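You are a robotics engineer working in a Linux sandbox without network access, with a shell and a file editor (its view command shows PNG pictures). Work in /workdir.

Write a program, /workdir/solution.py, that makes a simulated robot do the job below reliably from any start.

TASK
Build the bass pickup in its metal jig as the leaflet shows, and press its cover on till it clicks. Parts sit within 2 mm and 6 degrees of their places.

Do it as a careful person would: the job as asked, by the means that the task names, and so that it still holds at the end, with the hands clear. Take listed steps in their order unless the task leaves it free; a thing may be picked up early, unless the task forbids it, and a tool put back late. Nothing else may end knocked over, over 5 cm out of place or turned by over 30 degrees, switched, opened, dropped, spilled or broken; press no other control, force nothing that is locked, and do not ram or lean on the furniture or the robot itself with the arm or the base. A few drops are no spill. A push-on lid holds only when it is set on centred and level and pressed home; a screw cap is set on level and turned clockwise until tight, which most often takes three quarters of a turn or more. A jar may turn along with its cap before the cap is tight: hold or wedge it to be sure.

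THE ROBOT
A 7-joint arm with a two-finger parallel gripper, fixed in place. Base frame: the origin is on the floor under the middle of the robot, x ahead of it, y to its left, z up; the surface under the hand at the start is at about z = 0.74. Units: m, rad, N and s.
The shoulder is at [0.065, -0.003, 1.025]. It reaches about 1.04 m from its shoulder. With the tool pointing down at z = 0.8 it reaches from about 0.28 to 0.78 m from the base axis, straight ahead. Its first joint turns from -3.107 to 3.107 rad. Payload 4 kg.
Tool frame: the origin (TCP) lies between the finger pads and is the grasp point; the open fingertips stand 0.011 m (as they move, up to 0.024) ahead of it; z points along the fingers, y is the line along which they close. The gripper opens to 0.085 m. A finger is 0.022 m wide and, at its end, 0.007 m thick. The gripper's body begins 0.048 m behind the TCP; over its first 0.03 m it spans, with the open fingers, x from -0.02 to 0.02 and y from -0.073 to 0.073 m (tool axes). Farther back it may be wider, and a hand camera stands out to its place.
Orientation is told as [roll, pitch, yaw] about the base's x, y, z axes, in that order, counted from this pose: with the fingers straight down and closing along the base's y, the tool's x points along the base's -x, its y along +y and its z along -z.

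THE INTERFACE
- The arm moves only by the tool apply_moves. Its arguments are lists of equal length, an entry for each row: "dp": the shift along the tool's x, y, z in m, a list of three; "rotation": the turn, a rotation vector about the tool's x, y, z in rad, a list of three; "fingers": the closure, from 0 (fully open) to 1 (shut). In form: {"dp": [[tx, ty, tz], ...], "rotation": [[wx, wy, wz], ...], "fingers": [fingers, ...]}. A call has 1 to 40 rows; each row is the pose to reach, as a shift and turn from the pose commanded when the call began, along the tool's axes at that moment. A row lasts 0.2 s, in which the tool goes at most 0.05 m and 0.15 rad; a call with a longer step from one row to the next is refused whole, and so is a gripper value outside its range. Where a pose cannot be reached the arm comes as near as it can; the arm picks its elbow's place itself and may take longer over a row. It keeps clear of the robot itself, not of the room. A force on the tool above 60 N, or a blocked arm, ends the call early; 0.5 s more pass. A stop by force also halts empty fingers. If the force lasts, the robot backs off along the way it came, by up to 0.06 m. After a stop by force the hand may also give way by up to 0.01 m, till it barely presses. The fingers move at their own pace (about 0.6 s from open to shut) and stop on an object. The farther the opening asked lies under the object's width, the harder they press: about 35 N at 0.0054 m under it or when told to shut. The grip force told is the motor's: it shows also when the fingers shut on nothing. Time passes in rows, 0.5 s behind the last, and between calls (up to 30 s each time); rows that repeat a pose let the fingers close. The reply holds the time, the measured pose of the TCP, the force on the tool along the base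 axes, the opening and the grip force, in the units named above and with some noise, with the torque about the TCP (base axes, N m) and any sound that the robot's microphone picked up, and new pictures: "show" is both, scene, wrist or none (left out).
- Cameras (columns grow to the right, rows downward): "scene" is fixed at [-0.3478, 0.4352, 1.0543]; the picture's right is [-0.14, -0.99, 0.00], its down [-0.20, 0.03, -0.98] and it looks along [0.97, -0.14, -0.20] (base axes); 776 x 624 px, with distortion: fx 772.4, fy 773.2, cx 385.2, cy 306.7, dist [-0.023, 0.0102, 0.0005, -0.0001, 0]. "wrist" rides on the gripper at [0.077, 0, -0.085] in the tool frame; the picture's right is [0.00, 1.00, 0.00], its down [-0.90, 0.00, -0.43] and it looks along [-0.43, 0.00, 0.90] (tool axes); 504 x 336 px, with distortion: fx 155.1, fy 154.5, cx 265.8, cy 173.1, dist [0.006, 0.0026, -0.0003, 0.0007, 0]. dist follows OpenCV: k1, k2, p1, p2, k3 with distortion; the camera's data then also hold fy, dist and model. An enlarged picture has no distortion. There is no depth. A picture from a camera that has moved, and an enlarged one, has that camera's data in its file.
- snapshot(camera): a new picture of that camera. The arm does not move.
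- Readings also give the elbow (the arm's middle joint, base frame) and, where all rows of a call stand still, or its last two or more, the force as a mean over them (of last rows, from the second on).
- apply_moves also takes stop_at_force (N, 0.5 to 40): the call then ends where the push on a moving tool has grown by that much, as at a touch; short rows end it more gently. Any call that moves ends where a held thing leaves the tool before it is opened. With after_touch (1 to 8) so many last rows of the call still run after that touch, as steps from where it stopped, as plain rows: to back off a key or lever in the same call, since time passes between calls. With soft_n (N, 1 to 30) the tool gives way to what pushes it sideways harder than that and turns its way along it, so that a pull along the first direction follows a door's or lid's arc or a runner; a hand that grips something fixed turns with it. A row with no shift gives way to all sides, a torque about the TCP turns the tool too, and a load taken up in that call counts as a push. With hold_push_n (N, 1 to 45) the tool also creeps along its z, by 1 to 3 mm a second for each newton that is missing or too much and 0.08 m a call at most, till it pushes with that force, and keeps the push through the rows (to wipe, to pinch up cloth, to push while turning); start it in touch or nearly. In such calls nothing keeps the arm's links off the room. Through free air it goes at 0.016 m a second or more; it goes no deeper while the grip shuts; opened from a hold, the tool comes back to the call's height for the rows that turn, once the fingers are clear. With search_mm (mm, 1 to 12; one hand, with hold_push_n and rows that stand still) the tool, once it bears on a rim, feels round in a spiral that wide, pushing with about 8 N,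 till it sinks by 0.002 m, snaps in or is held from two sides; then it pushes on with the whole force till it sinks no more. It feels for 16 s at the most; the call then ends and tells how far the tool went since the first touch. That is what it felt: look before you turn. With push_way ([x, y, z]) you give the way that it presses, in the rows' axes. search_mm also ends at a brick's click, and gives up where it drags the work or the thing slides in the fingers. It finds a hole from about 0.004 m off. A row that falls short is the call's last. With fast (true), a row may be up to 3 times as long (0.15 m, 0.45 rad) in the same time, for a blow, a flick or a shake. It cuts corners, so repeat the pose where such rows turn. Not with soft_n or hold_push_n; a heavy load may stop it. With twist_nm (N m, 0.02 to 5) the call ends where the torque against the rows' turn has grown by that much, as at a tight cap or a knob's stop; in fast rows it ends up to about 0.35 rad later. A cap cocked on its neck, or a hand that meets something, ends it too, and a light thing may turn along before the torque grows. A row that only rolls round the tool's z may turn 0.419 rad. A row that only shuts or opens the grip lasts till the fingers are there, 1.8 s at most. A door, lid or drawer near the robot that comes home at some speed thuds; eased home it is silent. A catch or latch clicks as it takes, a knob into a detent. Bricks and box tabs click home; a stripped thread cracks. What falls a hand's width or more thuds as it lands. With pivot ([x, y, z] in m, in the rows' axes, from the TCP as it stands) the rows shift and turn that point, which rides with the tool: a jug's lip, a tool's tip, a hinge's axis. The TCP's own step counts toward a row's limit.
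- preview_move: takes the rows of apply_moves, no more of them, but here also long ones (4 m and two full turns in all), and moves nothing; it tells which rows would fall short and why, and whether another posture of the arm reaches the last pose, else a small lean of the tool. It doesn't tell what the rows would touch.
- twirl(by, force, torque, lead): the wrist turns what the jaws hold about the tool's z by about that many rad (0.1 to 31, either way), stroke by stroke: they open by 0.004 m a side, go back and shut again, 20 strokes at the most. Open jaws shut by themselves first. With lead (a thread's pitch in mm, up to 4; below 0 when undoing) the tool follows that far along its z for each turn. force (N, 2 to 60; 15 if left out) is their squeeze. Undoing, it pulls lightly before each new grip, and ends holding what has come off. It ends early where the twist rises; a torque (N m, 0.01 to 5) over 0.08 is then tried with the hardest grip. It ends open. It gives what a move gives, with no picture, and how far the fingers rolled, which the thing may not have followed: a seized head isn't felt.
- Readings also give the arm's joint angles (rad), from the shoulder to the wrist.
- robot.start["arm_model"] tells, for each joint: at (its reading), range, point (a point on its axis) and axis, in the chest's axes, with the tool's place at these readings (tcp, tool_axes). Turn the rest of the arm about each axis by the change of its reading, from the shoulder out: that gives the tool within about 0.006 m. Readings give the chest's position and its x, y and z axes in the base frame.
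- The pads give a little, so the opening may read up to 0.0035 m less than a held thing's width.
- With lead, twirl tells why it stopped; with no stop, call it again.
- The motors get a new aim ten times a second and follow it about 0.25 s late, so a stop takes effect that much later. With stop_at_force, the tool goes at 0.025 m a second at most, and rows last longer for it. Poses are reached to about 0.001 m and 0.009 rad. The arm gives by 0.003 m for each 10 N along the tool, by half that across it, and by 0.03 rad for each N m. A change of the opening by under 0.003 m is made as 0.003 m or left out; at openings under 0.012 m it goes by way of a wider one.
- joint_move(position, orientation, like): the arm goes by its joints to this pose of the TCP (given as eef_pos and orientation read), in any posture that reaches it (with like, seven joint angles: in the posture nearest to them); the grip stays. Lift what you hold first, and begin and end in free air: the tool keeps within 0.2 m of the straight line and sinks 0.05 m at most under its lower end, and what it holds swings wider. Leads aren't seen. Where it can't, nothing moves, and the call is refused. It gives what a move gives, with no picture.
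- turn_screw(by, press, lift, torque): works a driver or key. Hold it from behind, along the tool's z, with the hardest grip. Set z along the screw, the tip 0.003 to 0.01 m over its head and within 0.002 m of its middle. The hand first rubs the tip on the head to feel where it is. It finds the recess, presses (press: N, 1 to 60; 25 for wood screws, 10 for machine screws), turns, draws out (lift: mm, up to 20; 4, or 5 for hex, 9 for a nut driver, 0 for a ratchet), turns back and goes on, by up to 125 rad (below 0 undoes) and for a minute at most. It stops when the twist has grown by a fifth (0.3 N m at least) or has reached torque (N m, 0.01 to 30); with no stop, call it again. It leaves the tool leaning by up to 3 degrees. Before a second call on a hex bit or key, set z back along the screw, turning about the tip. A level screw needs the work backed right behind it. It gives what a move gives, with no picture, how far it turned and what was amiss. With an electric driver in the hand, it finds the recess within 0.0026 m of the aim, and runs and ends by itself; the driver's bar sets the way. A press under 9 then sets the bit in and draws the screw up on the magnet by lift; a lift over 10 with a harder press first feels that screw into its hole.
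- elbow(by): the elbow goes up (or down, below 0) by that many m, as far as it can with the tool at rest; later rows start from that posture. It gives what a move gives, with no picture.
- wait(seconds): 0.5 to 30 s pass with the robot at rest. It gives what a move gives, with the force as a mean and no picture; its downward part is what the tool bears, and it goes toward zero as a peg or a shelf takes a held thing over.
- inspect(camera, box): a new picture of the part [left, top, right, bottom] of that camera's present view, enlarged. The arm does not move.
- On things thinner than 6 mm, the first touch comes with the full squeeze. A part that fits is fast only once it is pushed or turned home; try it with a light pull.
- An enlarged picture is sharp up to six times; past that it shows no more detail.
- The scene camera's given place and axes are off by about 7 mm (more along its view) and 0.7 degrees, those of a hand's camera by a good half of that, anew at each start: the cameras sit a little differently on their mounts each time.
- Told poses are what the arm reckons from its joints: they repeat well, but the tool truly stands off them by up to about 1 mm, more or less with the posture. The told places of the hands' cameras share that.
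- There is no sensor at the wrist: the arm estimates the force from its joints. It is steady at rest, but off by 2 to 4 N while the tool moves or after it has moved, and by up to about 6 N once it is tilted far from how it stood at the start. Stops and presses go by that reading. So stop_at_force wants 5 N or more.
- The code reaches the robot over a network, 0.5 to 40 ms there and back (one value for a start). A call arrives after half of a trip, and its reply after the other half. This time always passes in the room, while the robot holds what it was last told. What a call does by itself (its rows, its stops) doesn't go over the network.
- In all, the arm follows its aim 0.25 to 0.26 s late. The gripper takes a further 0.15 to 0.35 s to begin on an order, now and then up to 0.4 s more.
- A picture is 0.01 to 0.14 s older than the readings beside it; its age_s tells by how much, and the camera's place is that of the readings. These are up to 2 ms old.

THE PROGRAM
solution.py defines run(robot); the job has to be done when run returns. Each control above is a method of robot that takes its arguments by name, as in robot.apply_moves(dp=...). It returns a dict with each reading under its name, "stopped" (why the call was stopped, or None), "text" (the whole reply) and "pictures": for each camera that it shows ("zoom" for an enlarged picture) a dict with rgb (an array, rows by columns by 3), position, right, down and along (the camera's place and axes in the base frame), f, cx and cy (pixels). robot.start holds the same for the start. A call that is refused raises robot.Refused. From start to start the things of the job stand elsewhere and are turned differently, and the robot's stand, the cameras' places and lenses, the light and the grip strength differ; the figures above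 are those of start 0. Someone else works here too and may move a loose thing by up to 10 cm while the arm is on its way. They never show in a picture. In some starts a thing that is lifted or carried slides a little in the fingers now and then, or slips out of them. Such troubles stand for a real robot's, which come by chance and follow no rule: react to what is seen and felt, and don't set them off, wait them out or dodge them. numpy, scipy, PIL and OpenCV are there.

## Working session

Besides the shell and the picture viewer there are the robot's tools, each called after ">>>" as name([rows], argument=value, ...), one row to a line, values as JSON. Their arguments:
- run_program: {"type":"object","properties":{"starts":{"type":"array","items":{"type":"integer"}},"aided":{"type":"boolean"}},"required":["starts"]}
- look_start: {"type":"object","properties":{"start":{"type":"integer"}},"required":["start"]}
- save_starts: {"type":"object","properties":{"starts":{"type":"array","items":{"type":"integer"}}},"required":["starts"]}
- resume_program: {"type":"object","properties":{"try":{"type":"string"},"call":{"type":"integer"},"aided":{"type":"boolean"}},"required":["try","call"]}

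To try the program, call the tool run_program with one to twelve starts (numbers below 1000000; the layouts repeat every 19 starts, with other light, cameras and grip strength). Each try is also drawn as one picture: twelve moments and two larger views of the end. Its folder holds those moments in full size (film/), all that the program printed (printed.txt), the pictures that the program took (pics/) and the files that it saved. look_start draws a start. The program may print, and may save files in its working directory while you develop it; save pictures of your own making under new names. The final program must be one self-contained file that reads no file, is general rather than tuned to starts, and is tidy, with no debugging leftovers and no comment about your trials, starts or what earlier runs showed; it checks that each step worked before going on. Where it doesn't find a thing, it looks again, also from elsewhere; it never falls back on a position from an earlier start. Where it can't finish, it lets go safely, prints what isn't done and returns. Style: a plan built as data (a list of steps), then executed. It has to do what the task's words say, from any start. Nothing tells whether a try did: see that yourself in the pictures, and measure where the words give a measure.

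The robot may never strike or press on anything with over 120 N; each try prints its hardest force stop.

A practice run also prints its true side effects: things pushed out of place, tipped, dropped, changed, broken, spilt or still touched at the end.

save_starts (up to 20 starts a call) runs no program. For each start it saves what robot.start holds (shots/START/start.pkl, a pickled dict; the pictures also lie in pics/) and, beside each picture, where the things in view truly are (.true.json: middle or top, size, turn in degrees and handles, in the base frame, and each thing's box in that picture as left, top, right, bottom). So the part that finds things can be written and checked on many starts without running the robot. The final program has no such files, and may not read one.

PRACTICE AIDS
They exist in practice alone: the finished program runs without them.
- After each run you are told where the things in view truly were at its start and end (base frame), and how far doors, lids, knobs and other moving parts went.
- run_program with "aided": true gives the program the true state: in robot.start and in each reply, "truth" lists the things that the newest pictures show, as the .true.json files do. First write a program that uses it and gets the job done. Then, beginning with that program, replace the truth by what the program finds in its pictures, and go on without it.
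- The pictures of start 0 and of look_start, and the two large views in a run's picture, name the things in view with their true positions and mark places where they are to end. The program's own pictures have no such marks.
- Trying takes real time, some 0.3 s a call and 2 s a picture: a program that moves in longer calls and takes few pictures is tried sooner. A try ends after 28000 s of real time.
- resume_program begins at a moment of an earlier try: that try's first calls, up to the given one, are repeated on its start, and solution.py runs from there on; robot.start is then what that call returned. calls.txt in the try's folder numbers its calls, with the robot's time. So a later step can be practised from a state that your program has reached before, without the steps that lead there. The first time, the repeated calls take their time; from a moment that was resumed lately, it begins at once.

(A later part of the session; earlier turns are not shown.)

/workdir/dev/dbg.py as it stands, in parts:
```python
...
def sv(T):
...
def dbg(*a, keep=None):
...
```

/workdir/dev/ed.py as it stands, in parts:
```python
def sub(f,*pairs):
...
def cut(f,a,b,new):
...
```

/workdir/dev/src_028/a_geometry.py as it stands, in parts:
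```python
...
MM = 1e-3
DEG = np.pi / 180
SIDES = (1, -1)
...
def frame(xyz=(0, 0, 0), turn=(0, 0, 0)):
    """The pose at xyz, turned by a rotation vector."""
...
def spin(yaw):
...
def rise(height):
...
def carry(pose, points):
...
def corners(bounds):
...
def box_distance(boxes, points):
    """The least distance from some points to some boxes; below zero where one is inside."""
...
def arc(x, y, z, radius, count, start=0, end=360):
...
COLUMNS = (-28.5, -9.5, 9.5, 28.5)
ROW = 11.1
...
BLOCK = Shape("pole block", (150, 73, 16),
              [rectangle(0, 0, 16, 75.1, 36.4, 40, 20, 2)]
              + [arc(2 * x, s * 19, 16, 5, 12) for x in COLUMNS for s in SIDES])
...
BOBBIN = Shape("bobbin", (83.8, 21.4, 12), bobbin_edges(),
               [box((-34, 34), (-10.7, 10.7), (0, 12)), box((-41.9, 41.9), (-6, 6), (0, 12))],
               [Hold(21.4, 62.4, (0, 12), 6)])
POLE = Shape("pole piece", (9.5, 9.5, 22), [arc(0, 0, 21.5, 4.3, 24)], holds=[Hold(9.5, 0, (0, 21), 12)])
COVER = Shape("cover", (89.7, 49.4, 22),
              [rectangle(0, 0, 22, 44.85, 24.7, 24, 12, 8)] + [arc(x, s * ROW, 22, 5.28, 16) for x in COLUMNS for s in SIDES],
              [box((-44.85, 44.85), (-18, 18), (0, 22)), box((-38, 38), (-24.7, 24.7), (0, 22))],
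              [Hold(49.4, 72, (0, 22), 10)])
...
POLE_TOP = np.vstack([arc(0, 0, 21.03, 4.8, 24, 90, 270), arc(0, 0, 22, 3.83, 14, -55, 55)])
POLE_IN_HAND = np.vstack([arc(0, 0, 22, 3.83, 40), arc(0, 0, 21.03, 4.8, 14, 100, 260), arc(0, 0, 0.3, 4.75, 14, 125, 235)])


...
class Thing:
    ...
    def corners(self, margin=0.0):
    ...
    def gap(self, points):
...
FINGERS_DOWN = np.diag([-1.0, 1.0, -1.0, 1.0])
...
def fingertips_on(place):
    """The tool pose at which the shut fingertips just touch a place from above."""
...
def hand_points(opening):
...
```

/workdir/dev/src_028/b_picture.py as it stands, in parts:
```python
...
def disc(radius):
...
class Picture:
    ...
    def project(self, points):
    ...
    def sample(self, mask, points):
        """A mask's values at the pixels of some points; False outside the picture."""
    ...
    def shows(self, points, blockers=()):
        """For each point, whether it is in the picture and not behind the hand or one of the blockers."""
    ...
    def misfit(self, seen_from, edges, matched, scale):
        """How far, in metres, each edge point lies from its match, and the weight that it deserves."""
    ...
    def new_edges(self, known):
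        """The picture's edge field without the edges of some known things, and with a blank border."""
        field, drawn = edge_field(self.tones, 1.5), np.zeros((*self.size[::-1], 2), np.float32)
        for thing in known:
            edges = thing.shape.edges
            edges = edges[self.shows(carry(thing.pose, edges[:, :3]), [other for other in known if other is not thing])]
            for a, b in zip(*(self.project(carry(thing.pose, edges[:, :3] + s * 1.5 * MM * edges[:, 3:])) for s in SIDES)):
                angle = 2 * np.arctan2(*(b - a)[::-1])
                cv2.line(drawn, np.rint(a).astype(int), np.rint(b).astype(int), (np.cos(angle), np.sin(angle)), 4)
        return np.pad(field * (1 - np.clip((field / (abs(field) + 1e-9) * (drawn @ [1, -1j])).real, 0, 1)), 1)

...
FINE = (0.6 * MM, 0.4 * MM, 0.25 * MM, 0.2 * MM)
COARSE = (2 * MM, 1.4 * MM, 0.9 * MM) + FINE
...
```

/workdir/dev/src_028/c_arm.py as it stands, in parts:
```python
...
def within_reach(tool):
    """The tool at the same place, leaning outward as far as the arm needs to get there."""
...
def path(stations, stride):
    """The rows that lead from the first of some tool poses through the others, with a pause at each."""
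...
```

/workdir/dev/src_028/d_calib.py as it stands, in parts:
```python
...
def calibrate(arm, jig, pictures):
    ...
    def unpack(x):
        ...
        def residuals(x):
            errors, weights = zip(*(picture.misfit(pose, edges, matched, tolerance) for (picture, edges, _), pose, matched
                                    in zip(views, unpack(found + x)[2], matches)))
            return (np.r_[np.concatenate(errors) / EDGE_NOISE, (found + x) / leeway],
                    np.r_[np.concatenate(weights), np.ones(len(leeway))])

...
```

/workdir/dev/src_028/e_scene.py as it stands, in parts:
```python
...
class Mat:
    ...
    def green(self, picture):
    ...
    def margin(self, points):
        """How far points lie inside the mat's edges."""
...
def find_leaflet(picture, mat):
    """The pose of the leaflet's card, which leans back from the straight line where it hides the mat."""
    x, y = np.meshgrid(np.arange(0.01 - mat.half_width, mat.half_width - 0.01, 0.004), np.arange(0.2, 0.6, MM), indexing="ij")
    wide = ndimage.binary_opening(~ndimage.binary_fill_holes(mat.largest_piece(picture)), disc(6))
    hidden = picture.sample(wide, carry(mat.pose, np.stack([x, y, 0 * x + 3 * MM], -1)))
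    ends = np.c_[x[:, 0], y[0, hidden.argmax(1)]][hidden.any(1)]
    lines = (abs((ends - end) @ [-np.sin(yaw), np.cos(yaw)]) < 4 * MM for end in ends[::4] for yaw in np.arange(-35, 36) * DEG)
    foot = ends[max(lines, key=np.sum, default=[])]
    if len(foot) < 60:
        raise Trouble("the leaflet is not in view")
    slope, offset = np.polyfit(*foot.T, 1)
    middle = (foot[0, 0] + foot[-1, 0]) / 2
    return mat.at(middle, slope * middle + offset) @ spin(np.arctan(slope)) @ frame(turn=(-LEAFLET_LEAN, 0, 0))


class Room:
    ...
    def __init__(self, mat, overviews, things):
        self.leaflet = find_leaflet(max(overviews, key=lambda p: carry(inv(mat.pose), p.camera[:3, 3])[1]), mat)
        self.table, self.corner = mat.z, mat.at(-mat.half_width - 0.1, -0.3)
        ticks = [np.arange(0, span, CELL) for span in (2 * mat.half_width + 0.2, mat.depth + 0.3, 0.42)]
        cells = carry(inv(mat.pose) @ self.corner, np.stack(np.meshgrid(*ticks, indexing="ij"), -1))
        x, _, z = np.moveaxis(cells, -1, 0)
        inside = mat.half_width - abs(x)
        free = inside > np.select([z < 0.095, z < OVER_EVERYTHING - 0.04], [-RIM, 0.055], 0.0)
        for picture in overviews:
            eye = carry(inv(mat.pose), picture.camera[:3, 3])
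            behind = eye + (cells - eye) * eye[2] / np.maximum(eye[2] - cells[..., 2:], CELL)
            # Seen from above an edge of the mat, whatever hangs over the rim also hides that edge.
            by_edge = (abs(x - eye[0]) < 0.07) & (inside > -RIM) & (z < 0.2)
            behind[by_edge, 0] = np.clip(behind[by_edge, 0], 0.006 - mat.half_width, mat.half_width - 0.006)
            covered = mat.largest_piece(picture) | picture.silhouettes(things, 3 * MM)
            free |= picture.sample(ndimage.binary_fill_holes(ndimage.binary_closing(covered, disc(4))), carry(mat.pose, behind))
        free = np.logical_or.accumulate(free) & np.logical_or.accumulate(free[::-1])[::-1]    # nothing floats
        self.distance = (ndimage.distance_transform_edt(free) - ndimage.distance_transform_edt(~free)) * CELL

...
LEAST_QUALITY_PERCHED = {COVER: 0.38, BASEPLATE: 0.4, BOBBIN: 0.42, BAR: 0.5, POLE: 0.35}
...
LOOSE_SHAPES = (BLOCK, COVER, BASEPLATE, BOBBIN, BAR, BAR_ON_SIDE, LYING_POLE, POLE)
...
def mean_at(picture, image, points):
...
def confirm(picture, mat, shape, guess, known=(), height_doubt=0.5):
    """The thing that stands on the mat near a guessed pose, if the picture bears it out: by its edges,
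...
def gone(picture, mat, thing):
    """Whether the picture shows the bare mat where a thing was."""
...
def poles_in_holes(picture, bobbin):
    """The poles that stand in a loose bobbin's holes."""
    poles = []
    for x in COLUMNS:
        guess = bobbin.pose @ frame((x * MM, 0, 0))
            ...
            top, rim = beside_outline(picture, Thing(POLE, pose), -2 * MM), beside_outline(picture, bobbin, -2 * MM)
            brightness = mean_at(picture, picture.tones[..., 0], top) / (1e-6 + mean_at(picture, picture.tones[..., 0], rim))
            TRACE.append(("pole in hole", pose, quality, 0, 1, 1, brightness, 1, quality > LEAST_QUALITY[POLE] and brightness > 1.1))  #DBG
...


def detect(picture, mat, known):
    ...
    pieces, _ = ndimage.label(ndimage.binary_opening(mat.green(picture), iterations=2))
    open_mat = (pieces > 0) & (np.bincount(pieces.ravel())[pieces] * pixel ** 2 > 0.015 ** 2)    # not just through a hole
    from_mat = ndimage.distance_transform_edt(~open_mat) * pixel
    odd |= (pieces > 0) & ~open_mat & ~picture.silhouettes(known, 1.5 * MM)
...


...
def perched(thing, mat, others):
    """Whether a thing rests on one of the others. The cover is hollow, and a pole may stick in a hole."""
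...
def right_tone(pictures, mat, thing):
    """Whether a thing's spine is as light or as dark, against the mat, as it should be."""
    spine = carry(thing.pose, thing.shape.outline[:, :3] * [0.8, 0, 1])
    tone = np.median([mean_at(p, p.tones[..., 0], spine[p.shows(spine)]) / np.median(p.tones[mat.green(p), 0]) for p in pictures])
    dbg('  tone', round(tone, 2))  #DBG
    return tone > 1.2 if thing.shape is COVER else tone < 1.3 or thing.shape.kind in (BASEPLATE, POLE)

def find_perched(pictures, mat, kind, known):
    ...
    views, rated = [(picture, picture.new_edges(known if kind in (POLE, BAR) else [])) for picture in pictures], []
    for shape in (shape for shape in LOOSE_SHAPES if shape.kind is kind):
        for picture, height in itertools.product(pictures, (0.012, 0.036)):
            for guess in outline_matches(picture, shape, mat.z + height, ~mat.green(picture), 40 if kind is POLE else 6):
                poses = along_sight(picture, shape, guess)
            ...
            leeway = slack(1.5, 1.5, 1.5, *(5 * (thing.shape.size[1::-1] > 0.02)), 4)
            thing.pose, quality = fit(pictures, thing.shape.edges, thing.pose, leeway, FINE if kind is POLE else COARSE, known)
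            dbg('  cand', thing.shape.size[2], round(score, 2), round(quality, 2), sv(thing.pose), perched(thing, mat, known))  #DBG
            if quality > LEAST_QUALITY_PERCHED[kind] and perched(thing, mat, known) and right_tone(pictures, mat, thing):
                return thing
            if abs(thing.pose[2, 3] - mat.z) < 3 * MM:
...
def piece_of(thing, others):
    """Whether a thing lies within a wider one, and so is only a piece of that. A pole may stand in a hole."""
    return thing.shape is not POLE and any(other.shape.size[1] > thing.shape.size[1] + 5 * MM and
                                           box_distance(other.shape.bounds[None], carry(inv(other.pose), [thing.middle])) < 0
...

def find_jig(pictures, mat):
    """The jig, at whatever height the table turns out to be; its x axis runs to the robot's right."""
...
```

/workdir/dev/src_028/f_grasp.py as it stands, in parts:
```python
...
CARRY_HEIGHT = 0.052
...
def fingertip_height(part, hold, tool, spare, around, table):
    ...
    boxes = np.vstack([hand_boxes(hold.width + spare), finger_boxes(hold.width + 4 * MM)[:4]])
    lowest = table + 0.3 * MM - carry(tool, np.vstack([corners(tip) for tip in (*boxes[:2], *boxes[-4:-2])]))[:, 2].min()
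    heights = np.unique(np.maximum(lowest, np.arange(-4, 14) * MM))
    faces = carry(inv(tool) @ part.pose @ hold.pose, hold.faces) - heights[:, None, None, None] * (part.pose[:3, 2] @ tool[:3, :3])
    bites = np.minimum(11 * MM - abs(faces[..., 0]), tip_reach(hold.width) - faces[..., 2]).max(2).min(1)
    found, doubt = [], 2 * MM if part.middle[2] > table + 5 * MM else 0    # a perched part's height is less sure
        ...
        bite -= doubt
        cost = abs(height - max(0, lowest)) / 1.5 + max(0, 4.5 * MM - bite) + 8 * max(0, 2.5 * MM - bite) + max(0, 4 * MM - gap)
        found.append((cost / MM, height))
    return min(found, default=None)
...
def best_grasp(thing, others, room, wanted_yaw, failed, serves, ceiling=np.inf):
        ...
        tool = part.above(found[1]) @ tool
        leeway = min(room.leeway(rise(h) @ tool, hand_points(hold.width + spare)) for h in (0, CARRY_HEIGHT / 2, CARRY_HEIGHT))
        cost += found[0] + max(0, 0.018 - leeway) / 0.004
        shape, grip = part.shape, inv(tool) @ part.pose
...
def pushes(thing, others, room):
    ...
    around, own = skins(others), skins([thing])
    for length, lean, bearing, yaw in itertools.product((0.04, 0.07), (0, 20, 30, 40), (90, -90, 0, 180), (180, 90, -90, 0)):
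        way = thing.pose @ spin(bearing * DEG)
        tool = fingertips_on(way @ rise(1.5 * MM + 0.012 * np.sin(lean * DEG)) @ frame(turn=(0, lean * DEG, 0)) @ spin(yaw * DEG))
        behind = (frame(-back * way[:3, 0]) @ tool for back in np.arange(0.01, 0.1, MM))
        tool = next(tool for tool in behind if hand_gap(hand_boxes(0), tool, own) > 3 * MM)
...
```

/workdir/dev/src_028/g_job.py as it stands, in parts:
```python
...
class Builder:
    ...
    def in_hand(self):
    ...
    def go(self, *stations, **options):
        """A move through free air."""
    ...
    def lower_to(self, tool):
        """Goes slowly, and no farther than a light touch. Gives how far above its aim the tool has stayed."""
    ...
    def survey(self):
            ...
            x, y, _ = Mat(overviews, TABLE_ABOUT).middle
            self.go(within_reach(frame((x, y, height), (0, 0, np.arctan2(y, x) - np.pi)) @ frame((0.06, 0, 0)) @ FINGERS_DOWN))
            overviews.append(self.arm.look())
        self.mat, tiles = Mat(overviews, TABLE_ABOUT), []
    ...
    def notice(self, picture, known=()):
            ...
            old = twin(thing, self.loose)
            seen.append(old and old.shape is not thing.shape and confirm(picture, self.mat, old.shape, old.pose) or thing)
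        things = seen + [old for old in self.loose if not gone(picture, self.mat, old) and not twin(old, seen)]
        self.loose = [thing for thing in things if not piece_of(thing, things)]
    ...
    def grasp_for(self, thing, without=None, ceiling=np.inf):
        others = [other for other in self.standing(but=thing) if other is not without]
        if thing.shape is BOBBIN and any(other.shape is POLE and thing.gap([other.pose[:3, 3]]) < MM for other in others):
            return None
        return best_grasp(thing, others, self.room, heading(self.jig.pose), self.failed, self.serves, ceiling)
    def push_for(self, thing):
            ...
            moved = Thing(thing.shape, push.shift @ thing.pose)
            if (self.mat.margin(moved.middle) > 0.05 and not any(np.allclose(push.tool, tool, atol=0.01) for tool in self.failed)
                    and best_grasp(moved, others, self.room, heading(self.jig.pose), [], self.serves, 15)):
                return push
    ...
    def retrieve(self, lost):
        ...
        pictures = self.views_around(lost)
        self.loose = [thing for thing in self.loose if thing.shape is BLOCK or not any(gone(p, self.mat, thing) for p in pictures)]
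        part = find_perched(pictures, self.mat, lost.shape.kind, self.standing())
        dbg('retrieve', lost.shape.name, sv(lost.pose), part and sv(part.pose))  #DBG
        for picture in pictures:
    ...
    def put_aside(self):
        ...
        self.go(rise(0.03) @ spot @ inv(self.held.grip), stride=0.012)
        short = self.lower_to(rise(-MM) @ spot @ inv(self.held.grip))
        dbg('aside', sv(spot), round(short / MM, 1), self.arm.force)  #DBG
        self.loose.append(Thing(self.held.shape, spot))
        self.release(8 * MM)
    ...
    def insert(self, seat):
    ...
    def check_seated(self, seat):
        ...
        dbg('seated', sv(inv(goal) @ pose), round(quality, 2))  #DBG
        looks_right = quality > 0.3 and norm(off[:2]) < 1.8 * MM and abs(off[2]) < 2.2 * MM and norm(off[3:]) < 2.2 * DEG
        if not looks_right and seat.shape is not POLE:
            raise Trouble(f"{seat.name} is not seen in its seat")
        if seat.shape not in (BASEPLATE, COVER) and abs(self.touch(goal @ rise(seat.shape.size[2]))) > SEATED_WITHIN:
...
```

```bash
cd /workdir && python3 - <<'E'
import sys; sys.path.insert(0,'dev')
from ed import *
sub('a_geometry.py',
'''24, 12, 8)] + [arc(x, s * ROW, 22''','''24, 12, 8)]
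              + [arc(x, s * ROW, 22''',
'''14, 100, 260), arc(0, 0, 0.3''','''14, 100, 260),
                          arc(0, 0, 0.3''')
sub('b_picture.py',
'''            for a, b in zip(*(self.project(carry(thing.pose, edges[:, :3] + s * 1.5 * MM * edges[:, 3:])) for s in SIDES)):
''','''            tips = (self.project(carry(thing.pose, edges[:, :3] + s * 1.5 * MM * edges[:, 3:])) for s in SIDES)
            for a, b in zip(*tips):
''')
sub('d_calib.py',
'''            errors, weights = zip(*(picture.misfit(pose, edges, matched, tolerance) for (picture, edges, _), pose, matched
                                    in zip(views, unpack(found + x)[2], matches)))
''','''            poses = unpack(found + x)[2]
            errors, weights = zip(*(picture.misfit(pose, edges, matched, tolerance)
                                    for (picture, edges, _), pose, matched in zip(views, poses, matches)))
''')
sub('e_scene.py',
'''    x, y = np.meshgrid(np.arange(0.01 - mat.half_width, mat.half_width - 0.01, 0.004), np.arange(0.2, 0.6, MM), indexing="ij")
''','''    across = np.arange(0.01 - mat.half_width, mat.half_width - 0.01, 0.004)
    x, y = np.meshgrid(across, np.arange(0.2, 0.6, MM), indexing="ij")
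''',
'''< 4 * MM for end in ends[::4] for yaw''','''< 4 * MM
             for end in ends[::4] for yaw''',
'''            free |= picture.sample(ndimage.binary_fill_holes(ndimage.binary_closing(covered, disc(4))), carry(mat.pose, behind))
''','''            covered = ndimage.binary_fill_holes(ndimage.binary_closing(covered, disc(4)))
            free |= picture.sample(covered, carry(mat.pose, behind))
''',
'''    poles = []
    for x in COLUMNS:''','''    poles, light = [], picture.tones[..., 0]
    for x in COLUMNS:''',
'''mean_at(picture, picture.tones[..., 0], top) / (1e-6 + mean_at(picture, picture.tones[..., 0], rim))''','''mean_at(picture, light, top) / (1e-6 + mean_at(picture, light, rim))''',
'''    open_mat = (pieces > 0) & (np.bincount(pieces.ravel())[pieces] * pixel ** 2 > 0.015 ** 2)    # not just through a hole
''','''    areas = np.bincount(pieces.ravel())[pieces] * pixel ** 2
    open_mat = (pieces > 0) & (areas > 0.015 ** 2)    # not just through a hole
''',
'''spine[p.shows(spine)]) / np.median(p.tones[mat.green(p), 0]) for p in pictures])''','''spine[p.shows(spine)]) / np.median(p.tones[mat.green(p), 0])
                      for p in pictures])''',
'''    for shape in (shape for shape in LOOSE_SHAPES if shape.kind is kind):
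''','''    count, scales = (40, FINE) if kind is POLE else (6, COARSE)
    for shape in (shape for shape in LOOSE_SHAPES if shape.kind is kind):
''',
'''~mat.green(picture), 40 if kind is POLE else 6):''','''~mat.green(picture), count):''',
'''leeway, FINE if kind is POLE else COARSE, known)''','''leeway, scales, known)''',
'''            if quality > LEAST_QUALITY_PERCHED[kind] and perched(thing, mat, known) and right_tone(pictures, mat, thing):
''','''            if (quality > LEAST_QUALITY_PERCHED[kind] and perched(thing, mat, known)
                    and right_tone(pictures, mat, thing)):
''')
cut('e_scene.py','''    return thing.shape is not POLE and any(other.shape.size[1] >''','def find_jig','''    wider = [other for other in others if other.shape.size[1] > thing.shape.size[1] + 5 * MM]
    depths = [box_distance(other.shape.bounds[None], carry(inv(other.pose), [thing.middle])) for other in wider]
    return thing.shape is not POLE and min(depths, default=0) < 0


''')
sub('f_grasp.py',
'''    lowest = table + 0.3 * MM - carry(tool, np.vstack([corners(tip) for tip in (*boxes[:2], *boxes[-4:-2])]))[:, 2].min()
''','''    tips = np.vstack([corners(tip) for tip in (*boxes[:2], *boxes[-4:-2])])
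    lowest = table + 0.3 * MM - carry(tool, tips)[:, 2].min()
''',
'''    faces = carry(inv(tool) @ part.pose @ hold.pose, hold.faces) - heights[:, None, None, None] * (part.pose[:3, 2] @ tool[:3, :3])
''','''    upward = part.pose[:3, 2] @ tool[:3, :3]
    faces = carry(inv(tool) @ part.pose @ hold.pose, hold.faces) - heights[:, None, None, None] * upward
''',
'''        cost = abs(height - max(0, lowest)) / 1.5 + max(0, 4.5 * MM - bite) + 8 * max(0, 2.5 * MM - bite) + max(0, 4 * MM - gap)
''','''        cost = (abs(height - max(0, lowest)) / 1.5 + max(0, 4 * MM - gap)
                + max(0, 4.5 * MM - bite) + 8 * max(0, 2.5 * MM - bite))
''',
'''        leeway = min(room.leeway(rise(h) @ tool, hand_points(hold.width + spare)) for h in (0, CARRY_HEIGHT / 2, CARRY_HEIGHT))
''','''        body = hand_points(hold.width + spare)
        leeway = min(room.leeway(rise(height) @ tool, body) for height in (0, CARRY_HEIGHT / 2, CARRY_HEIGHT))
''',
'''    for length, lean, bearing, yaw in itertools.product((0.04, 0.07), (0, 20, 30, 40), (90, -90, 0, 180), (180, 90, -90, 0)):
        way = thing.pose @ spin(bearing * DEG)
        tool = fingertips_on(way @ rise(1.5 * MM + 0.012 * np.sin(lean * DEG)) @ frame(turn=(0, lean * DEG, 0)) @ spin(yaw * DEG))
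''','''    leans, bearings, yaws = np.array([(0, 20, 30, 40), (90, -90, 0, 180), (180, 90, -90, 0)]) * DEG
    for length, lean, bearing, yaw in itertools.product((0.04, 0.07), leans, bearings, yaws):
        way = thing.pose @ spin(bearing)
        tool = fingertips_on(way @ frame((0, 0, 1.5 * MM + 0.012 * np.sin(lean)), (0, lean, 0)) @ spin(yaw))
''')
sub('g_job.py',
'''            self.go(within_reach(frame((x, y, height), (0, 0, np.arctan2(y, x) - np.pi)) @ frame((0.06, 0, 0)) @ FINGERS_DOWN))
''','''            over_middle = frame((x, y, height), (0, 0, np.arctan2(y, x) - np.pi))
            self.go(within_reach(over_middle @ frame((0.06, 0, 0)) @ FINGERS_DOWN))
''',
'''            seen.append(old and old.shape is not thing.shape and confirm(picture, self.mat, old.shape, old.pose) or thing)
''','''            if old and old.shape is not thing.shape:
                thing = confirm(picture, self.mat, old.shape, old.pose) or thing
            seen.append(thing)
''',
'''        if thing.shape is BOBBIN and any(other.shape is POLE and thing.gap([other.pose[:3, 3]]) < MM for other in others):
''','''        poles = [other.pose[:3, 3] for other in others if other.shape is POLE]
        if thing.shape is BOBBIN and poles and thing.gap(poles) < MM:
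''',
'''            if (self.mat.margin(moved.middle) > 0.05 and not any(np.allclose(push.tool, tool, atol=0.01) for tool in self.failed)
''','''            tried = any(np.allclose(push.tool, tool, atol=0.01) for tool in self.failed)
            if (self.mat.margin(moved.middle) > 0.05 and not tried
''',
'''        self.loose = [thing for thing in self.loose if thing.shape is BLOCK or not any(gone(p, self.mat, thing) for p in pictures)]
''','''        self.loose = [thing for thing in self.loose
                      if thing.shape is BLOCK or not any(gone(picture, self.mat, thing) for picture in pictures)]
''',
'''        looks_right = quality > 0.3 and norm(off[:2]) < 1.8 * MM and abs(off[2]) < 2.2 * MM and norm(off[3:]) < 2.2 * DEG
        if not looks_right and seat.shape is not POLE:
''','''        in_place = norm(off[:2]) < 1.8 * MM and abs(off[2]) < 2.2 * MM and norm(off[3:]) < 2.2 * DEG
        if seat.shape is not POLE and not (quality > 0.3 and in_place):
''',
'''        short = self.lower_to(rise(-MM) @ spot @ inv(self.held.grip))
        dbg('aside', sv(spot), round(short / MM, 1), self.arm.force)  #DBG
''','''        self.lower_to(rise(-MM) @ spot @ inv(self.held.grip))
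        dbg('aside', sv(spot), round((self.in_hand().pose[2, 3] - spot[2, 3]) / MM + 1, 1), self.arm.force)  #DBG
''')
E
grep -n '.\{121,\}' dev/src/*.py | grep -v '#DBG'; dev/build.sh dev/x_chaos.py
```

```text
(no output)
```

>>> run_program(starts=[38,40,42,44,46,48,50,52], aided=true)

```text
start 38: the program ran to its end; ended at 1302 s after 594 calls; force stops 0; side effects: none; picture: runs/029_start38/film.png
truly, at the start (base frame, m): brass baseplate middle [0.451, 0.611, 0.751], turned -157.0 degrees; grey ferrite bar middle [0.387, 0.45, 0.744], turned 131.0 degrees; wound bobbin middle [0.365, 0.357, 0.746], turned 36.0 degrees; wound bobbin middle [0.341, 0.56, 0.746], turned -169.0 degrees; steel pole piece middle [0.32, 0.38, 0.751], turned -56.0 degrees; steel pole piece middle [0.674, 0.423, 0.751], turned 147.0 degrees; steel pole piece middle [0.566, 0.557, 0.751], turned -130.0 degrees; steel pole piece middle [0.543, 0.524, 0.751], turned 120.0 degrees; steel pole piece middle [0.457, 0.404, 0.751], turned 81.0 degrees; steel pole piece middle [0.593, 0.197, 0.751], turned 175.0 degrees; steel pole piece middle [0.681, 0.25, 0.751], turned -70.0 degrees; steel pole piece middle [0.389, 0.526, 0.751], turned -66.0 degrees; cream bass pickup cover middle [0.442, 0.305, 0.751], turned -134.0 degrees; pole block middle [0.571, 0.324, 0.748], turned -45.0 degrees
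truly, at the end (base frame, m): brass baseplate middle [0.504, 0.476, 0.769], turned -45.0 degrees; wound bobbin middle [0.497, 0.469, 0.775], turned 135.0 degrees; wound bobbin middle [0.512, 0.485, 0.775], turned -45.0 degrees; steel pole piece middle [0.506, 0.491, 0.772], turned -59.0 degrees; steel pole piece middle [0.476, 0.489, 0.772], turned -92.0 degrees; steel pole piece middle [0.517, 0.449, 0.772], turned -56.0 degrees; steel pole piece middle [0.504, 0.462, 0.772], turned -145.0 degrees; steel pole piece middle [0.49, 0.476, 0.772], turned -1.0 degrees; steel pole piece middle [0.492, 0.505, 0.772], turned 175.0 degrees; steel pole piece middle [0.519, 0.478, 0.772], turned -47.0 degrees; steel pole piece middle [0.533, 0.464, 0.772], turned -57.0 degrees; cream bass pickup cover middle [0.465, 0.427, 0.761], turned -45.0 degrees; pole block middle [0.571, 0.324, 0.748], turned -45.0 degrees
Trying to set in the ferrite bar: the ferrite bar left the fingers.
Trying to set in the rear bobbin: the bobbin left the fingers.
Trying to set in the front bobbin: the bobbin left the fingers.
Trying to set in pole 2 of the rear bobbin: the pole piece left the fingers.
Trying to set in pole 1 of the front bobbin: the pole piece left the fingers.
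Trying to set in the cover: the cover left the fingers.
Trying to set in the cover: no cover is where the hand can take it.
Trying to set in the cover: no cover is where the hand can take it.
Trying to set in the cover: no cover is where the hand can take it.
Trying to set in the cover: no cover is where the hand can take it.
Trying to set in the cover: no cover is where the hand can take it.
Trying to set in the cover: no cover is where the hand can take it.
Trying to set in the cover: no cover is where the hand can take it.
Not done: set in the cover; press the cover till it clicks; take the hand away.

start 40: the program ran to its end; ended at 1148 s after 536 calls; force stops 0; side effects: none; picture: runs/029_start40/film.png
truly, at the start (base frame, m): brass baseplate middle [0.546, 0.573, 0.751], turned -41.0 degrees; grey ferrite bar middle [0.269, 0.652, 0.744], turned -88.0 degrees; wound bobbin middle [0.387, 0.327, 0.746], turned -46.0 degrees; wound bobbin middle [0.302, 0.59, 0.746], turned 45.0 degrees; steel pole piece middle [0.346, 0.549, 0.751], turned -53.0 degrees; steel pole piece middle [0.342, 0.498, 0.751], turned 88.0 degrees; steel pole piece middle [0.672, 0.458, 0.751], turned 25.0 degrees; steel pole piece middle [0.57, 0.477, 0.751], turned 146.0 degrees; steel pole piece middle [0.226, 0.431, 0.751], turned -82.0 degrees; steel pole piece middle [0.356, 0.41, 0.751], turned -85.0 degrees; steel pole piece middle [0.365, 0.578, 0.751], turned 143.0 degrees; steel pole piece middle [0.379, 0.618, 0.751], turned -28.0 degrees; cream bass pickup cover middle [0.633, 0.262, 0.751], turned -143.0 degrees; hand brush middle [0.085, 0.7, 0.889], turned -43.0 degrees; pole block middle [0.536, 0.359, 0.748], turned -45.0 degrees
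truly, at the end (base frame, m): brass baseplate middle [0.469, 0.512, 0.769], turned -45.0 degrees; wound bobbin middle [0.476, 0.52, 0.775], turned -45.0 degrees; wound bobbin middle [0.461, 0.504, 0.775], turned 135.0 degrees; steel pole piece middle [0.483, 0.513, 0.772], turned -67.0 degrees; steel pole piece middle [0.456, 0.54, 0.772], turned 95.0 degrees; steel pole piece middle [0.468, 0.497, 0.772], turned 35.0 degrees; steel pole piece middle [0.441, 0.524, 0.772], turned -57.0 degrees; steel pole piece middle [0.481, 0.484, 0.772], turned -31.0 degrees; steel pole piece middle [0.497, 0.5, 0.772], turned -95.0 degrees; steel pole piece middle [0.454, 0.511, 0.772], turned 154.0 degrees; steel pole piece middle [0.47, 0.527, 0.772], turned -30.0 degrees; cream bass pickup cover middle [0.469, 0.512, 0.772], turned -45.0 degrees; pole block middle [0.536, 0.359, 0.748], turned -45.0 degrees; bass pickup leaflet middle [0.701, 0.643, 0.873], turned -41.0 degrees
Trying to set in the baseplate: the baseplate left the fingers.
Trying to set in the baseplate: the baseplate is not seen in its seat.
Trying to set in the rear bobbin: the bobbin left the fingers.
Trying to set in the rear bobbin: the rear bobbin is not seen in its seat.
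Trying to set in the front bobbin: the bobbin left the fingers.
Trying to set in pole 4 of the rear bobbin: the pole piece left the fingers.
Trying to set in the cover: the cover left the fingers.
The pickup is built and its cover has clicked.

start 42: the program ran to its end; ended at 1077 s after 579 calls; force stops 0; side effects: none; picture: runs/029_start42/film.png
truly, at the start (base frame, m): brass baseplate middle [0.319, 0.562, 0.751], turned -42.0 degrees; grey ferrite bar middle [0.257, 0.369, 0.744], turned -28.0 degrees; wound bobbin middle [0.366, 0.269, 0.746], turned 127.0 degrees; wound bobbin middle [0.217, 0.424, 0.746], turned 32.0 degrees; steel pole piece middle [0.58, 0.181, 0.751], turned 14.0 degrees; steel pole piece middle [0.407, 0.284, 0.751], turned 22.0 degrees; steel pole piece middle [0.437, 0.156, 0.751], turned -66.0 degrees; steel pole piece middle [0.392, 0.519, 0.751], turned 80.0 degrees; steel pole piece middle [0.627, 0.382, 0.751], turned -121.0 degrees; steel pole piece middle [0.256, 0.312, 0.751], turned -130.0 degrees; steel pole piece middle [0.399, 0.152, 0.751], turned -118.0 degrees; steel pole piece middle [0.28, 0.259, 0.751], turned -108.0 degrees; cream bass pickup cover middle [0.53, 0.457, 0.751], turned 155.0 degrees; hand brush middle [0.05, 0.594, 0.889], turned -43.0 degrees
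truly, at the end (base frame, m): brass baseplate middle [0.433, 0.406, 0.769], turned 135.0 degrees; wound bobbin middle [0.441, 0.414, 0.775], turned 135.0 degrees; wound bobbin middle [0.426, 0.399, 0.775], turned 135.0 degrees; steel pole piece middle [0.419, 0.406, 0.772], turned 0.0 degrees; steel pole piece middle [0.446, 0.379, 0.772], turned 20.0 degrees; steel pole piece middle [0.421, 0.434, 0.772], turned -60.0 degrees; steel pole piece middle [0.432, 0.392, 0.772], turned 67.0 degrees; steel pole piece middle [0.448, 0.408, 0.772], turned -120.0 degrees; steel pole piece middle [0.434, 0.421, 0.772], turned -119.0 degrees; steel pole piece middle [0.405, 0.419, 0.772], turned -90.0 degrees; steel pole piece middle [0.461, 0.394, 0.772], turned -114.0 degrees; cream bass pickup cover middle [0.433, 0.406, 0.772], turned 135.0 degrees; pole block middle [0.501, 0.253, 0.748], turned -45.0 degrees
Trying to set in the baseplate: the baseplate left the fingers.
Trying to set in the baseplate: the baseplate is not seen in its seat.
Trying to set in the ferrite bar: the ferrite bar left the fingers.
Trying to set in the rear bobbin: the fingers did not close on the bobbin.
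Trying to set in the rear bobbin: the bobbin left the fingers.
Trying to set in the front bobbin: the bobbin left the fingers.
Trying to set in the front bobbin: the front bobbin is not seen in its seat.
Trying to set in pole 1 of the rear bobbin: the pole piece left the fingers.
Trying to set in pole 1 of the rear bobbin: pole 1 of the rear bobbin is not felt in its seat.
Trying to set in pole 1 of the front bobbin: pole 1 of the front bobbin does not go in.
Trying to set in pole 4 of the front bobbin: no pole piece is where the hand can take it.
Trying to set in pole 4 of the front bobbin: no pole piece is where the hand can take it.
Trying to set in pole 4 of the front bobbin: no pole piece is where the hand can take it.
Trying to set in pole 4 of the front bobbin: no pole piece is where the hand can take it.
Trying to set in the cover: the cover left the fingers.
The pickup is built and its cover has clicked.

start 44: the program ran to its end; ended at 924 s after 477 calls; force stops 0; side effects: none; picture: runs/029_start44/film.png
truly, at the start (base frame, m): brass baseplate middle [0.223, 0.434, 0.751], turned -132.0 degrees; grey ferrite bar middle [0.306, 0.418, 0.744], turned 44.0 degrees; wound bobbin middle [0.357, 0.291, 0.746], turned -12.0 degrees; wound bobbin middle [0.249, 0.27, 0.746], turned -146.0 degrees; steel pole piece middle [0.261, 0.21, 0.751], turned -20.0 degrees; steel pole piece middle [0.47, 0.036, 0.751], turned -44.0 degrees; steel pole piece middle [0.315, 0.36, 0.751], turned 19.0 degrees; steel pole piece middle [0.447, 0.221, 0.751], turned -63.0 degrees; steel pole piece middle [0.155, 0.369, 0.751], turned 141.0 degrees; steel pole piece middle [0.305, 0.216, 0.751], turned 59.0 degrees; steel pole piece middle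 [0.342, 0.385, 0.751], turned 156.0 degrees; cream bass pickup cover middle [0.385, 0.122, 0.751], turned -58.0 degrees; pole block middle [0.501, 0.182, 0.748], turned -45.0 degrees; bass pickup leaflet middle [0.558, 0.517, 0.873], turned -57.0 degrees
truly, at the end (base frame, m): brass baseplate middle [0.434, 0.335, 0.769], turned -45.0 degrees; wound bobbin middle [0.442, 0.343, 0.775], turned -45.0 degrees; wound bobbin middle [0.427, 0.327, 0.775], turned -45.0 degrees; steel pole piece middle [0.434, 0.32, 0.772], turned -74.0 degrees; steel pole piece middle [0.42, 0.334, 0.772], turned -110.0 degrees; steel pole piece middle [0.449, 0.336, 0.772], turned -40.0 degrees; steel pole piece middle [0.462, 0.322, 0.772], turned -69.0 degrees; steel pole piece middle [0.435, 0.349, 0.772], turned 153.0 degrees; steel pole piece middle [0.406, 0.347, 0.772], turned -142.0 degrees; steel pole piece middle [0.447, 0.307, 0.772], turned 54.0 degrees; steel pole piece middle [0.422, 0.363, 0.772], turned 60.0 degrees; cream bass pickup cover middle [0.366, 0.257, 0.751], turned -45.0 degrees; pole block middle [0.501, 0.182, 0.748], turned -45.0 degrees; bass pickup leaflet middle [0.558, 0.517, 0.873], turned -57.0 degrees
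Trying to set in the baseplate: the baseplate left the fingers.
Trying to set in the ferrite bar: the ferrite bar left the fingers.
Trying to set in the ferrite bar: the ferrite bar is not seen in its seat.
Trying to set in the rear bobbin: the bobbin left the fingers.
Trying to set in the rear bobbin: the rear bobbin is not seen in its seat.
Trying to set in the front bobbin: the bobbin left the fingers.
Trying to set in the cover: the cover left the fingers.
Trying to set in the cover: the cover is not seen in its seat.
Trying to set in the cover: the cover does not go in.
Trying to set in the cover: the cover does not go in.
Trying to set in the cover: the cover does not go in.
Trying to set in the cover: the cover does not go in.
Trying to set in the cover: the cover does not go in.
Trying to set in the cover: the cover does not go in.
Not done: set in the cover; press the cover till it clicks; take the hand away.

start 46: the program ran to its end; ended at 1748 s after 709 calls; force stops 0; side effects: none; picture: runs/029_start46/film.png
truly, at the start (base frame, m): brass baseplate middle [0.294, 0.336, 0.751], turned 50.0 degrees; grey ferrite bar middle [0.557, 0.418, 0.744], turned 169.0 degrees; wound bobbin middle [0.249, 0.52, 0.746], turned 25.0 degrees; wound bobbin middle [0.311, 0.57, 0.746], turned -41.0 degrees; steel pole piece middle [0.122, 0.454, 0.751], turned 45.0 degrees; steel pole piece middle [0.489, 0.323, 0.751], turned 166.0 degrees; steel pole piece middle [0.415, 0.303, 0.751], turned -18.0 degrees; steel pole piece middle [0.603, 0.389, 0.751], turned 157.0 degrees; steel pole piece middle [0.306, 0.427, 0.751], turned -118.0 degrees; steel pole piece middle [0.326, 0.471, 0.751], turned -1.0 degrees; steel pole piece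 middle [0.658, 0.206, 0.751], turned 71.0 degrees; steel pole piece middle [0.379, 0.53, 0.751], turned 122.0 degrees; cream bass pickup cover middle [0.354, 0.228, 0.751], turned 140.0 degrees; pole block middle [0.501, 0.253, 0.748], turned -45.0 degrees
truly, at the end (base frame, m): brass baseplate middle [0.433, 0.406, 0.769], turned 135.0 degrees; wound bobbin middle [0.426, 0.399, 0.775], turned 135.0 degrees; wound bobbin middle [0.441, 0.414, 0.775], turned 135.0 degrees; steel pole piece middle [0.122, 0.454, 0.751], turned 45.0 degrees; steel pole piece middle [0.432, 0.392, 0.772], turned -180.0 degrees; steel pole piece middle [0.434, 0.421, 0.772], turned -18.0 degrees; steel pole piece middle [0.461, 0.394, 0.772], turned 148.0 degrees; steel pole piece middle [0.421, 0.434, 0.772], turned -121.0 degrees; steel pole piece middle [0.446, 0.378, 0.772], turned 4.0 degrees; steel pole piece middle [0.448, 0.408, 0.772], turned 67.0 degrees; steel pole piece middle [0.419, 0.405, 0.772], turned -105.0 degrees; cream bass pickup cover middle [0.354, 0.228, 0.751], turned 140.0 degrees; pole block middle [0.501, 0.253, 0.748], turned -45.0 degrees
Trying to set in the baseplate: the baseplate left the fingers.
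Trying to set in the baseplate: the baseplate left the fingers.
Trying to set in the rear bobbin: the bobbin left the fingers.
Trying to set in the front bobbin: the bobbin left the fingers.
Trying to set in the front bobbin: the bobbin left the fingers.
Trying to set in pole 2 of the rear bobbin: the pole piece left the fingers.
Trying to set in pole 3 of the front bobbin: the pole piece left the fingers.
Trying to set in pole 3 of the front bobbin: pole 3 of the front bobbin is not felt in its seat.
Trying to set in pole 3 of the front bobbin: the arm fell short of its aim (it was not stopped).
Trying to set in pole 4 of the front bobbin: no pole piece is where the hand can take it.
Trying to set in pole 4 of the front bobbin: no pole piece is where the hand can take it.
Trying to set in pole 4 of the front bobbin: no pole piece is where the hand can take it.
Trying to set in pole 4 of the front bobbin: no pole piece is where the hand can take it.
Trying to set in pole 4 of the front bobbin: no pole piece is where the hand can take it.
Trying to set in pole 4 of the front bobbin: no pole piece is where the hand can take it.
Trying to set in pole 4 of the front bobbin: no pole piece is where the hand can take it.
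Trying to set in pole 4 of the front bobbin: no pole piece is where the hand can take it.
Not done: set in pole 4 of the front bobbin; set in the cover; press the cover till it clicks; take the hand away.

start 48: the program ran to its end; ended at 1339 s after 609 calls; force stops 0; side effects: none; picture: runs/029_start48/film.png
truly, at the start (base frame, m): brass baseplate middle [0.462, 0.631, 0.751], turned 144.0 degrees; grey ferrite bar middle [0.36, 0.722, 0.744], turned 178.0 degrees; wound bobbin middle [0.315, 0.636, 0.746], turned 74.0 degrees; wound bobbin middle [0.195, 0.594, 0.746], turned -131.0 degrees; steel pole piece middle [0.414, 0.413, 0.751], turned 31.0 degrees; steel pole piece middle [0.586, 0.467, 0.751], turned 40.0 degrees; steel pole piece middle [0.519, 0.567, 0.751], turned -94.0 degrees; steel pole piece middle [0.29, 0.363, 0.751], turned 56.0 degrees; steel pole piece middle [0.522, 0.335, 0.751], turned -87.0 degrees; steel pole piece middle [0.252, 0.68, 0.751], turned 84.0 degrees; steel pole piece middle [0.241, 0.449, 0.751], turned -81.0 degrees; steel pole piece middle [0.4, 0.353, 0.751], turned -63.0 degrees; cream bass pickup cover middle [0.34, 0.455, 0.751], turned -94.0 degrees; pole block middle [0.5, 0.395, 0.748], turned -45.0 degrees; hand brush middle [0.049, 0.735, 0.889], turned -43.0 degrees
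truly, at the end (base frame, m): brass baseplate middle [0.434, 0.547, 0.769], turned 135.0 degrees; wound bobbin middle [0.426, 0.54, 0.775], turned 135.0 degrees; wound bobbin middle [0.441, 0.555, 0.775], turned -45.0 degrees; steel pole piece middle [0.462, 0.535, 0.772], turned 30.0 degrees; steel pole piece middle [0.446, 0.519, 0.772], turned 26.0 degrees; steel pole piece middle [0.433, 0.533, 0.772], turned -143.0 degrees; steel pole piece middle [0.421, 0.575, 0.772], turned 62.0 degrees; steel pole piece middle [0.448, 0.549, 0.772], turned -91.0 degrees; steel pole piece middle [0.419, 0.546, 0.772], turned -86.0 degrees; steel pole piece middle [0.435, 0.562, 0.772], turned -93.0 degrees; steel pole piece middle [0.406, 0.559, 0.772], turned 90.0 degrees; cream bass pickup cover middle [0.434, 0.547, 0.772], turned -45.0 degrees; pole block middle [0.5, 0.395, 0.748], turned -45.0 degrees; bass pickup leaflet middle [0.587, 0.727, 0.873], turned -44.0 degrees
Trying to set in the baseplate: the baseplate left the fingers.
Trying to set in the baseplate: the baseplate is not seen in its seat.
Trying to set in the ferrite bar: the ferrite bar left the fingers.
Trying to set in the rear bobbin: the bobbin left the fingers.
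Trying to set in the rear bobbin: the rear bobbin is not seen in its seat.
Trying to set in the front bobbin: no bobbin is where the hand can take it.
Trying to set in the front bobbin: no bobbin is where the hand can take it.
Trying to set in the front bobbin: the bobbin left the fingers.
Trying to set in the front bobbin: the front bobbin is not seen in its seat.
Trying to set in pole 2 of the front bobbin: the pole piece left the fingers.
Trying to set in pole 2 of the front bobbin: pole 2 of the front bobbin is not felt in its seat.
The pickup is built and its cover has clicked.

start 50: the program ran to its end; ended at 826 s after 351 calls; force stops 0; side effects: none; picture: runs/029_start50/film.png
truly, at the start (base frame, m): brass baseplate middle [0.367, 0.631, 0.751], turned 22.0 degrees; grey ferrite bar middle [0.365, 0.332, 0.744], turned 121.0 degrees; wound bobbin middle [0.333, 0.457, 0.746], turned 150.0 degrees; wound bobbin middle [0.261, 0.389, 0.746], turned -67.0 degrees; steel pole piece middle [0.425, 0.546, 0.751], turned 135.0 degrees; steel pole piece middle [0.689, 0.371, 0.751], turned 77.0 degrees; steel pole piece middle [0.589, 0.386, 0.751], turned 34.0 degrees; steel pole piece middle [0.515, 0.523, 0.751], turned -2.0 degrees; steel pole piece middle [0.413, 0.355, 0.751], turned 59.0 degrees; steel pole piece middle [0.439, 0.301, 0.751], turned 65.0 degrees; steel pole piece middle [0.611, 0.487, 0.751], turned -43.0 degrees; steel pole piece middle [0.445, 0.181, 0.751], turned 123.0 degrees; cream bass pickup cover middle [0.604, 0.199, 0.751], turned 87.0 degrees; hand brush middle [0.085, 0.629, 0.889], turned -43.0 degrees
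truly, at the end (base frame, m): brass baseplate middle [0.469, 0.441, 0.769], turned 135.0 degrees; grey ferrite bar middle [0.47, 0.44, 0.765], turned 135.0 degrees; wound bobbin middle [0.405, 0.408, 0.751], turned 122.0 degrees; wound bobbin middle [0.478, 0.448, 0.775], turned -45.0 degrees; steel pole piece middle [0.425, 0.546, 0.751], turned 135.0 degrees; steel pole piece middle [0.689, 0.371, 0.751], turned 77.0 degrees; steel pole piece middle [0.589, 0.386, 0.751], turned 34.0 degrees; steel pole piece middle [0.515, 0.523, 0.751], turned -2.0 degrees; steel pole piece middle [0.413, 0.355, 0.751], turned 59.0 degrees; steel pole piece middle [0.439, 0.301, 0.751], turned 65.0 degrees; steel pole piece middle [0.611, 0.487, 0.751], turned -43.0 degrees; steel pole piece middle [0.445, 0.181, 0.751], turned 123.0 degrees; cream bass pickup cover middle [0.604, 0.199, 0.751], turned 87.0 degrees; pole block middle [0.536, 0.289, 0.748], turned -45.0 degrees; bass pickup leaflet middle [0.694, 0.587, 0.873], turned -43.0 degrees
Trying to set in the baseplate: the baseplate left the fingers.
Trying to set in the ferrite bar: the ferrite bar left the fingers.
Trying to set in the rear bobbin: the bobbin left the fingers.
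Trying to set in the front bobbin: the bobbin left the fingers.
Trying to set in the front bobbin: the front bobbin is not felt in its seat.
Trying to set in the front bobbin: no bobbin is where the hand can take it.
Trying to set in the front bobbin: no bobbin is where the hand can take it.
Trying to set in the front bobbin: no bobbin is where the hand can take it.
Trying to set in the front bobbin: no bobbin is where the hand can take it.
Trying to set in the front bobbin: no bobbin is where the hand can take it.
Trying to set in the front bobbin: no bobbin is where the hand can take it.
Not done: set in the front bobbin; set in pole 1 of the rear bobbin; set in pole 2 of the rear bobbin; set in pole 3 of the rear bobbin; set in pole 4 of the rear bobbin; set in pole 1 of the front bobbin; set in pole 2 of the front bobbin; set in pole 3 of the front bobbin; set in pole 4 of the front bobbin; set in the cover; press the cover till it clicks; take the hand away.

start 52: the program ran to its end; ended at 1338 s after 619 calls; force stops 0; side effects: none; picture: runs/029_start52/film.png
truly, at the start (base frame, m): brass baseplate middle [0.266, 0.313, 0.751], turned 73.0 degrees; grey ferrite bar middle [0.456, 0.53, 0.744], turned -142.0 degrees; wound bobbin middle [0.258, 0.638, 0.746], turned 36.0 degrees; wound bobbin middle [0.202, 0.558, 0.746], turned 92.0 degrees; steel pole piece middle [0.341, 0.202, 0.751], turned -80.0 degrees; steel pole piece middle [0.225, 0.384, 0.751], turned -113.0 degrees; steel pole piece middle [0.616, 0.28, 0.751], turned 173.0 degrees; steel pole piece middle [0.626, 0.326, 0.751], turned -64.0 degrees; steel pole piece middle [0.202, 0.477, 0.751], turned -53.0 degrees; steel pole piece middle [0.357, 0.349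, 0.751], turned 83.0 degrees; steel pole piece middle [0.528, 0.455, 0.751], turned 123.0 degrees; steel pole piece middle [0.324, 0.413, 0.751], turned 26.0 degrees; cream bass pickup cover middle [0.522, 0.214, 0.751], turned 145.0 degrees; hand brush middle [-0.021, 0.664, 0.889], turned -43.0 degrees
truly, at the end (base frame, m): brass baseplate middle [0.362, 0.477, 0.769], turned 135.0 degrees; wound bobbin middle [0.354, 0.469, 0.775], turned 135.0 degrees; wound bobbin middle [0.37, 0.485, 0.775], turned 135.0 degrees; steel pole piece middle [0.374, 0.449, 0.772], turned 5.0 degrees; steel pole piece middle [0.377, 0.478, 0.772], turned -122.0 degrees; steel pole piece middle [0.348, 0.476, 0.772], turned -180.0 degrees; steel pole piece middle [0.364, 0.492, 0.772], turned -58.0 degrees; steel pole piece middle [0.35, 0.505, 0.772], turned -65.0 degrees; steel pole piece middle [0.391, 0.464, 0.772], turned 91.0 degrees; steel pole piece middle [0.413, 0.462, 0.774], turned 113.0 degrees; steel pole piece middle [0.361, 0.462, 0.772], turned -29.0 degrees; cream bass pickup cover middle [0.522, 0.214, 0.751], turned 145.0 degrees; pole block middle [0.43, 0.324, 0.748], turned -45.0 degrees
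Trying to set in the baseplate: the baseplate left the fingers.
Trying to set in the baseplate: the baseplate is not seen in its seat.
Trying to set in the ferrite bar: the ferrite bar left the fingers.
Trying to set in the rear bobbin: the bobbin left the fingers.
Trying to set in the rear bobbin: the rear bobbin is not seen in its seat.
Trying to set in the front bobbin: the bobbin left the fingers.
Trying to set in pole 1 of the rear bobbin: the pole piece left the fingers.
Trying to set in pole 1 of the rear bobbin: pole 1 of the rear bobbin is not felt in its seat.
Trying to set in pole 1 of the front bobbin: the pole piece left the fingers.
Trying to set in pole 1 of the front bobbin: pole 1 of the front bobbin is not felt in its seat.
Trying to set in pole 4 of the front bobbin: no pole piece is where the hand can take it.
Trying to set in pole 4 of the front bobbin: no pole piece is where the hand can take it.
Trying to set in pole 4 of the front bobbin: no pole piece is where the hand can take it.
Trying to set in pole 4 of the front bobbin: no pole piece is where the hand can take it.
Trying to set in pole 4 of the front bobbin: no pole piece is where the hand can take it.
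Trying to set in pole 4 of the front bobbin: no pole piece is where the hand can take it.
Trying to set in pole 4 of the front bobbin: no pole piece is where the hand can take it.
Trying to set in pole 4 of the front bobbin: no pole piece is where the hand can take it.
Not done: set in pole 4 of the front bobbin; set in the cover; press the cover till it clicks; take the hand away.
```

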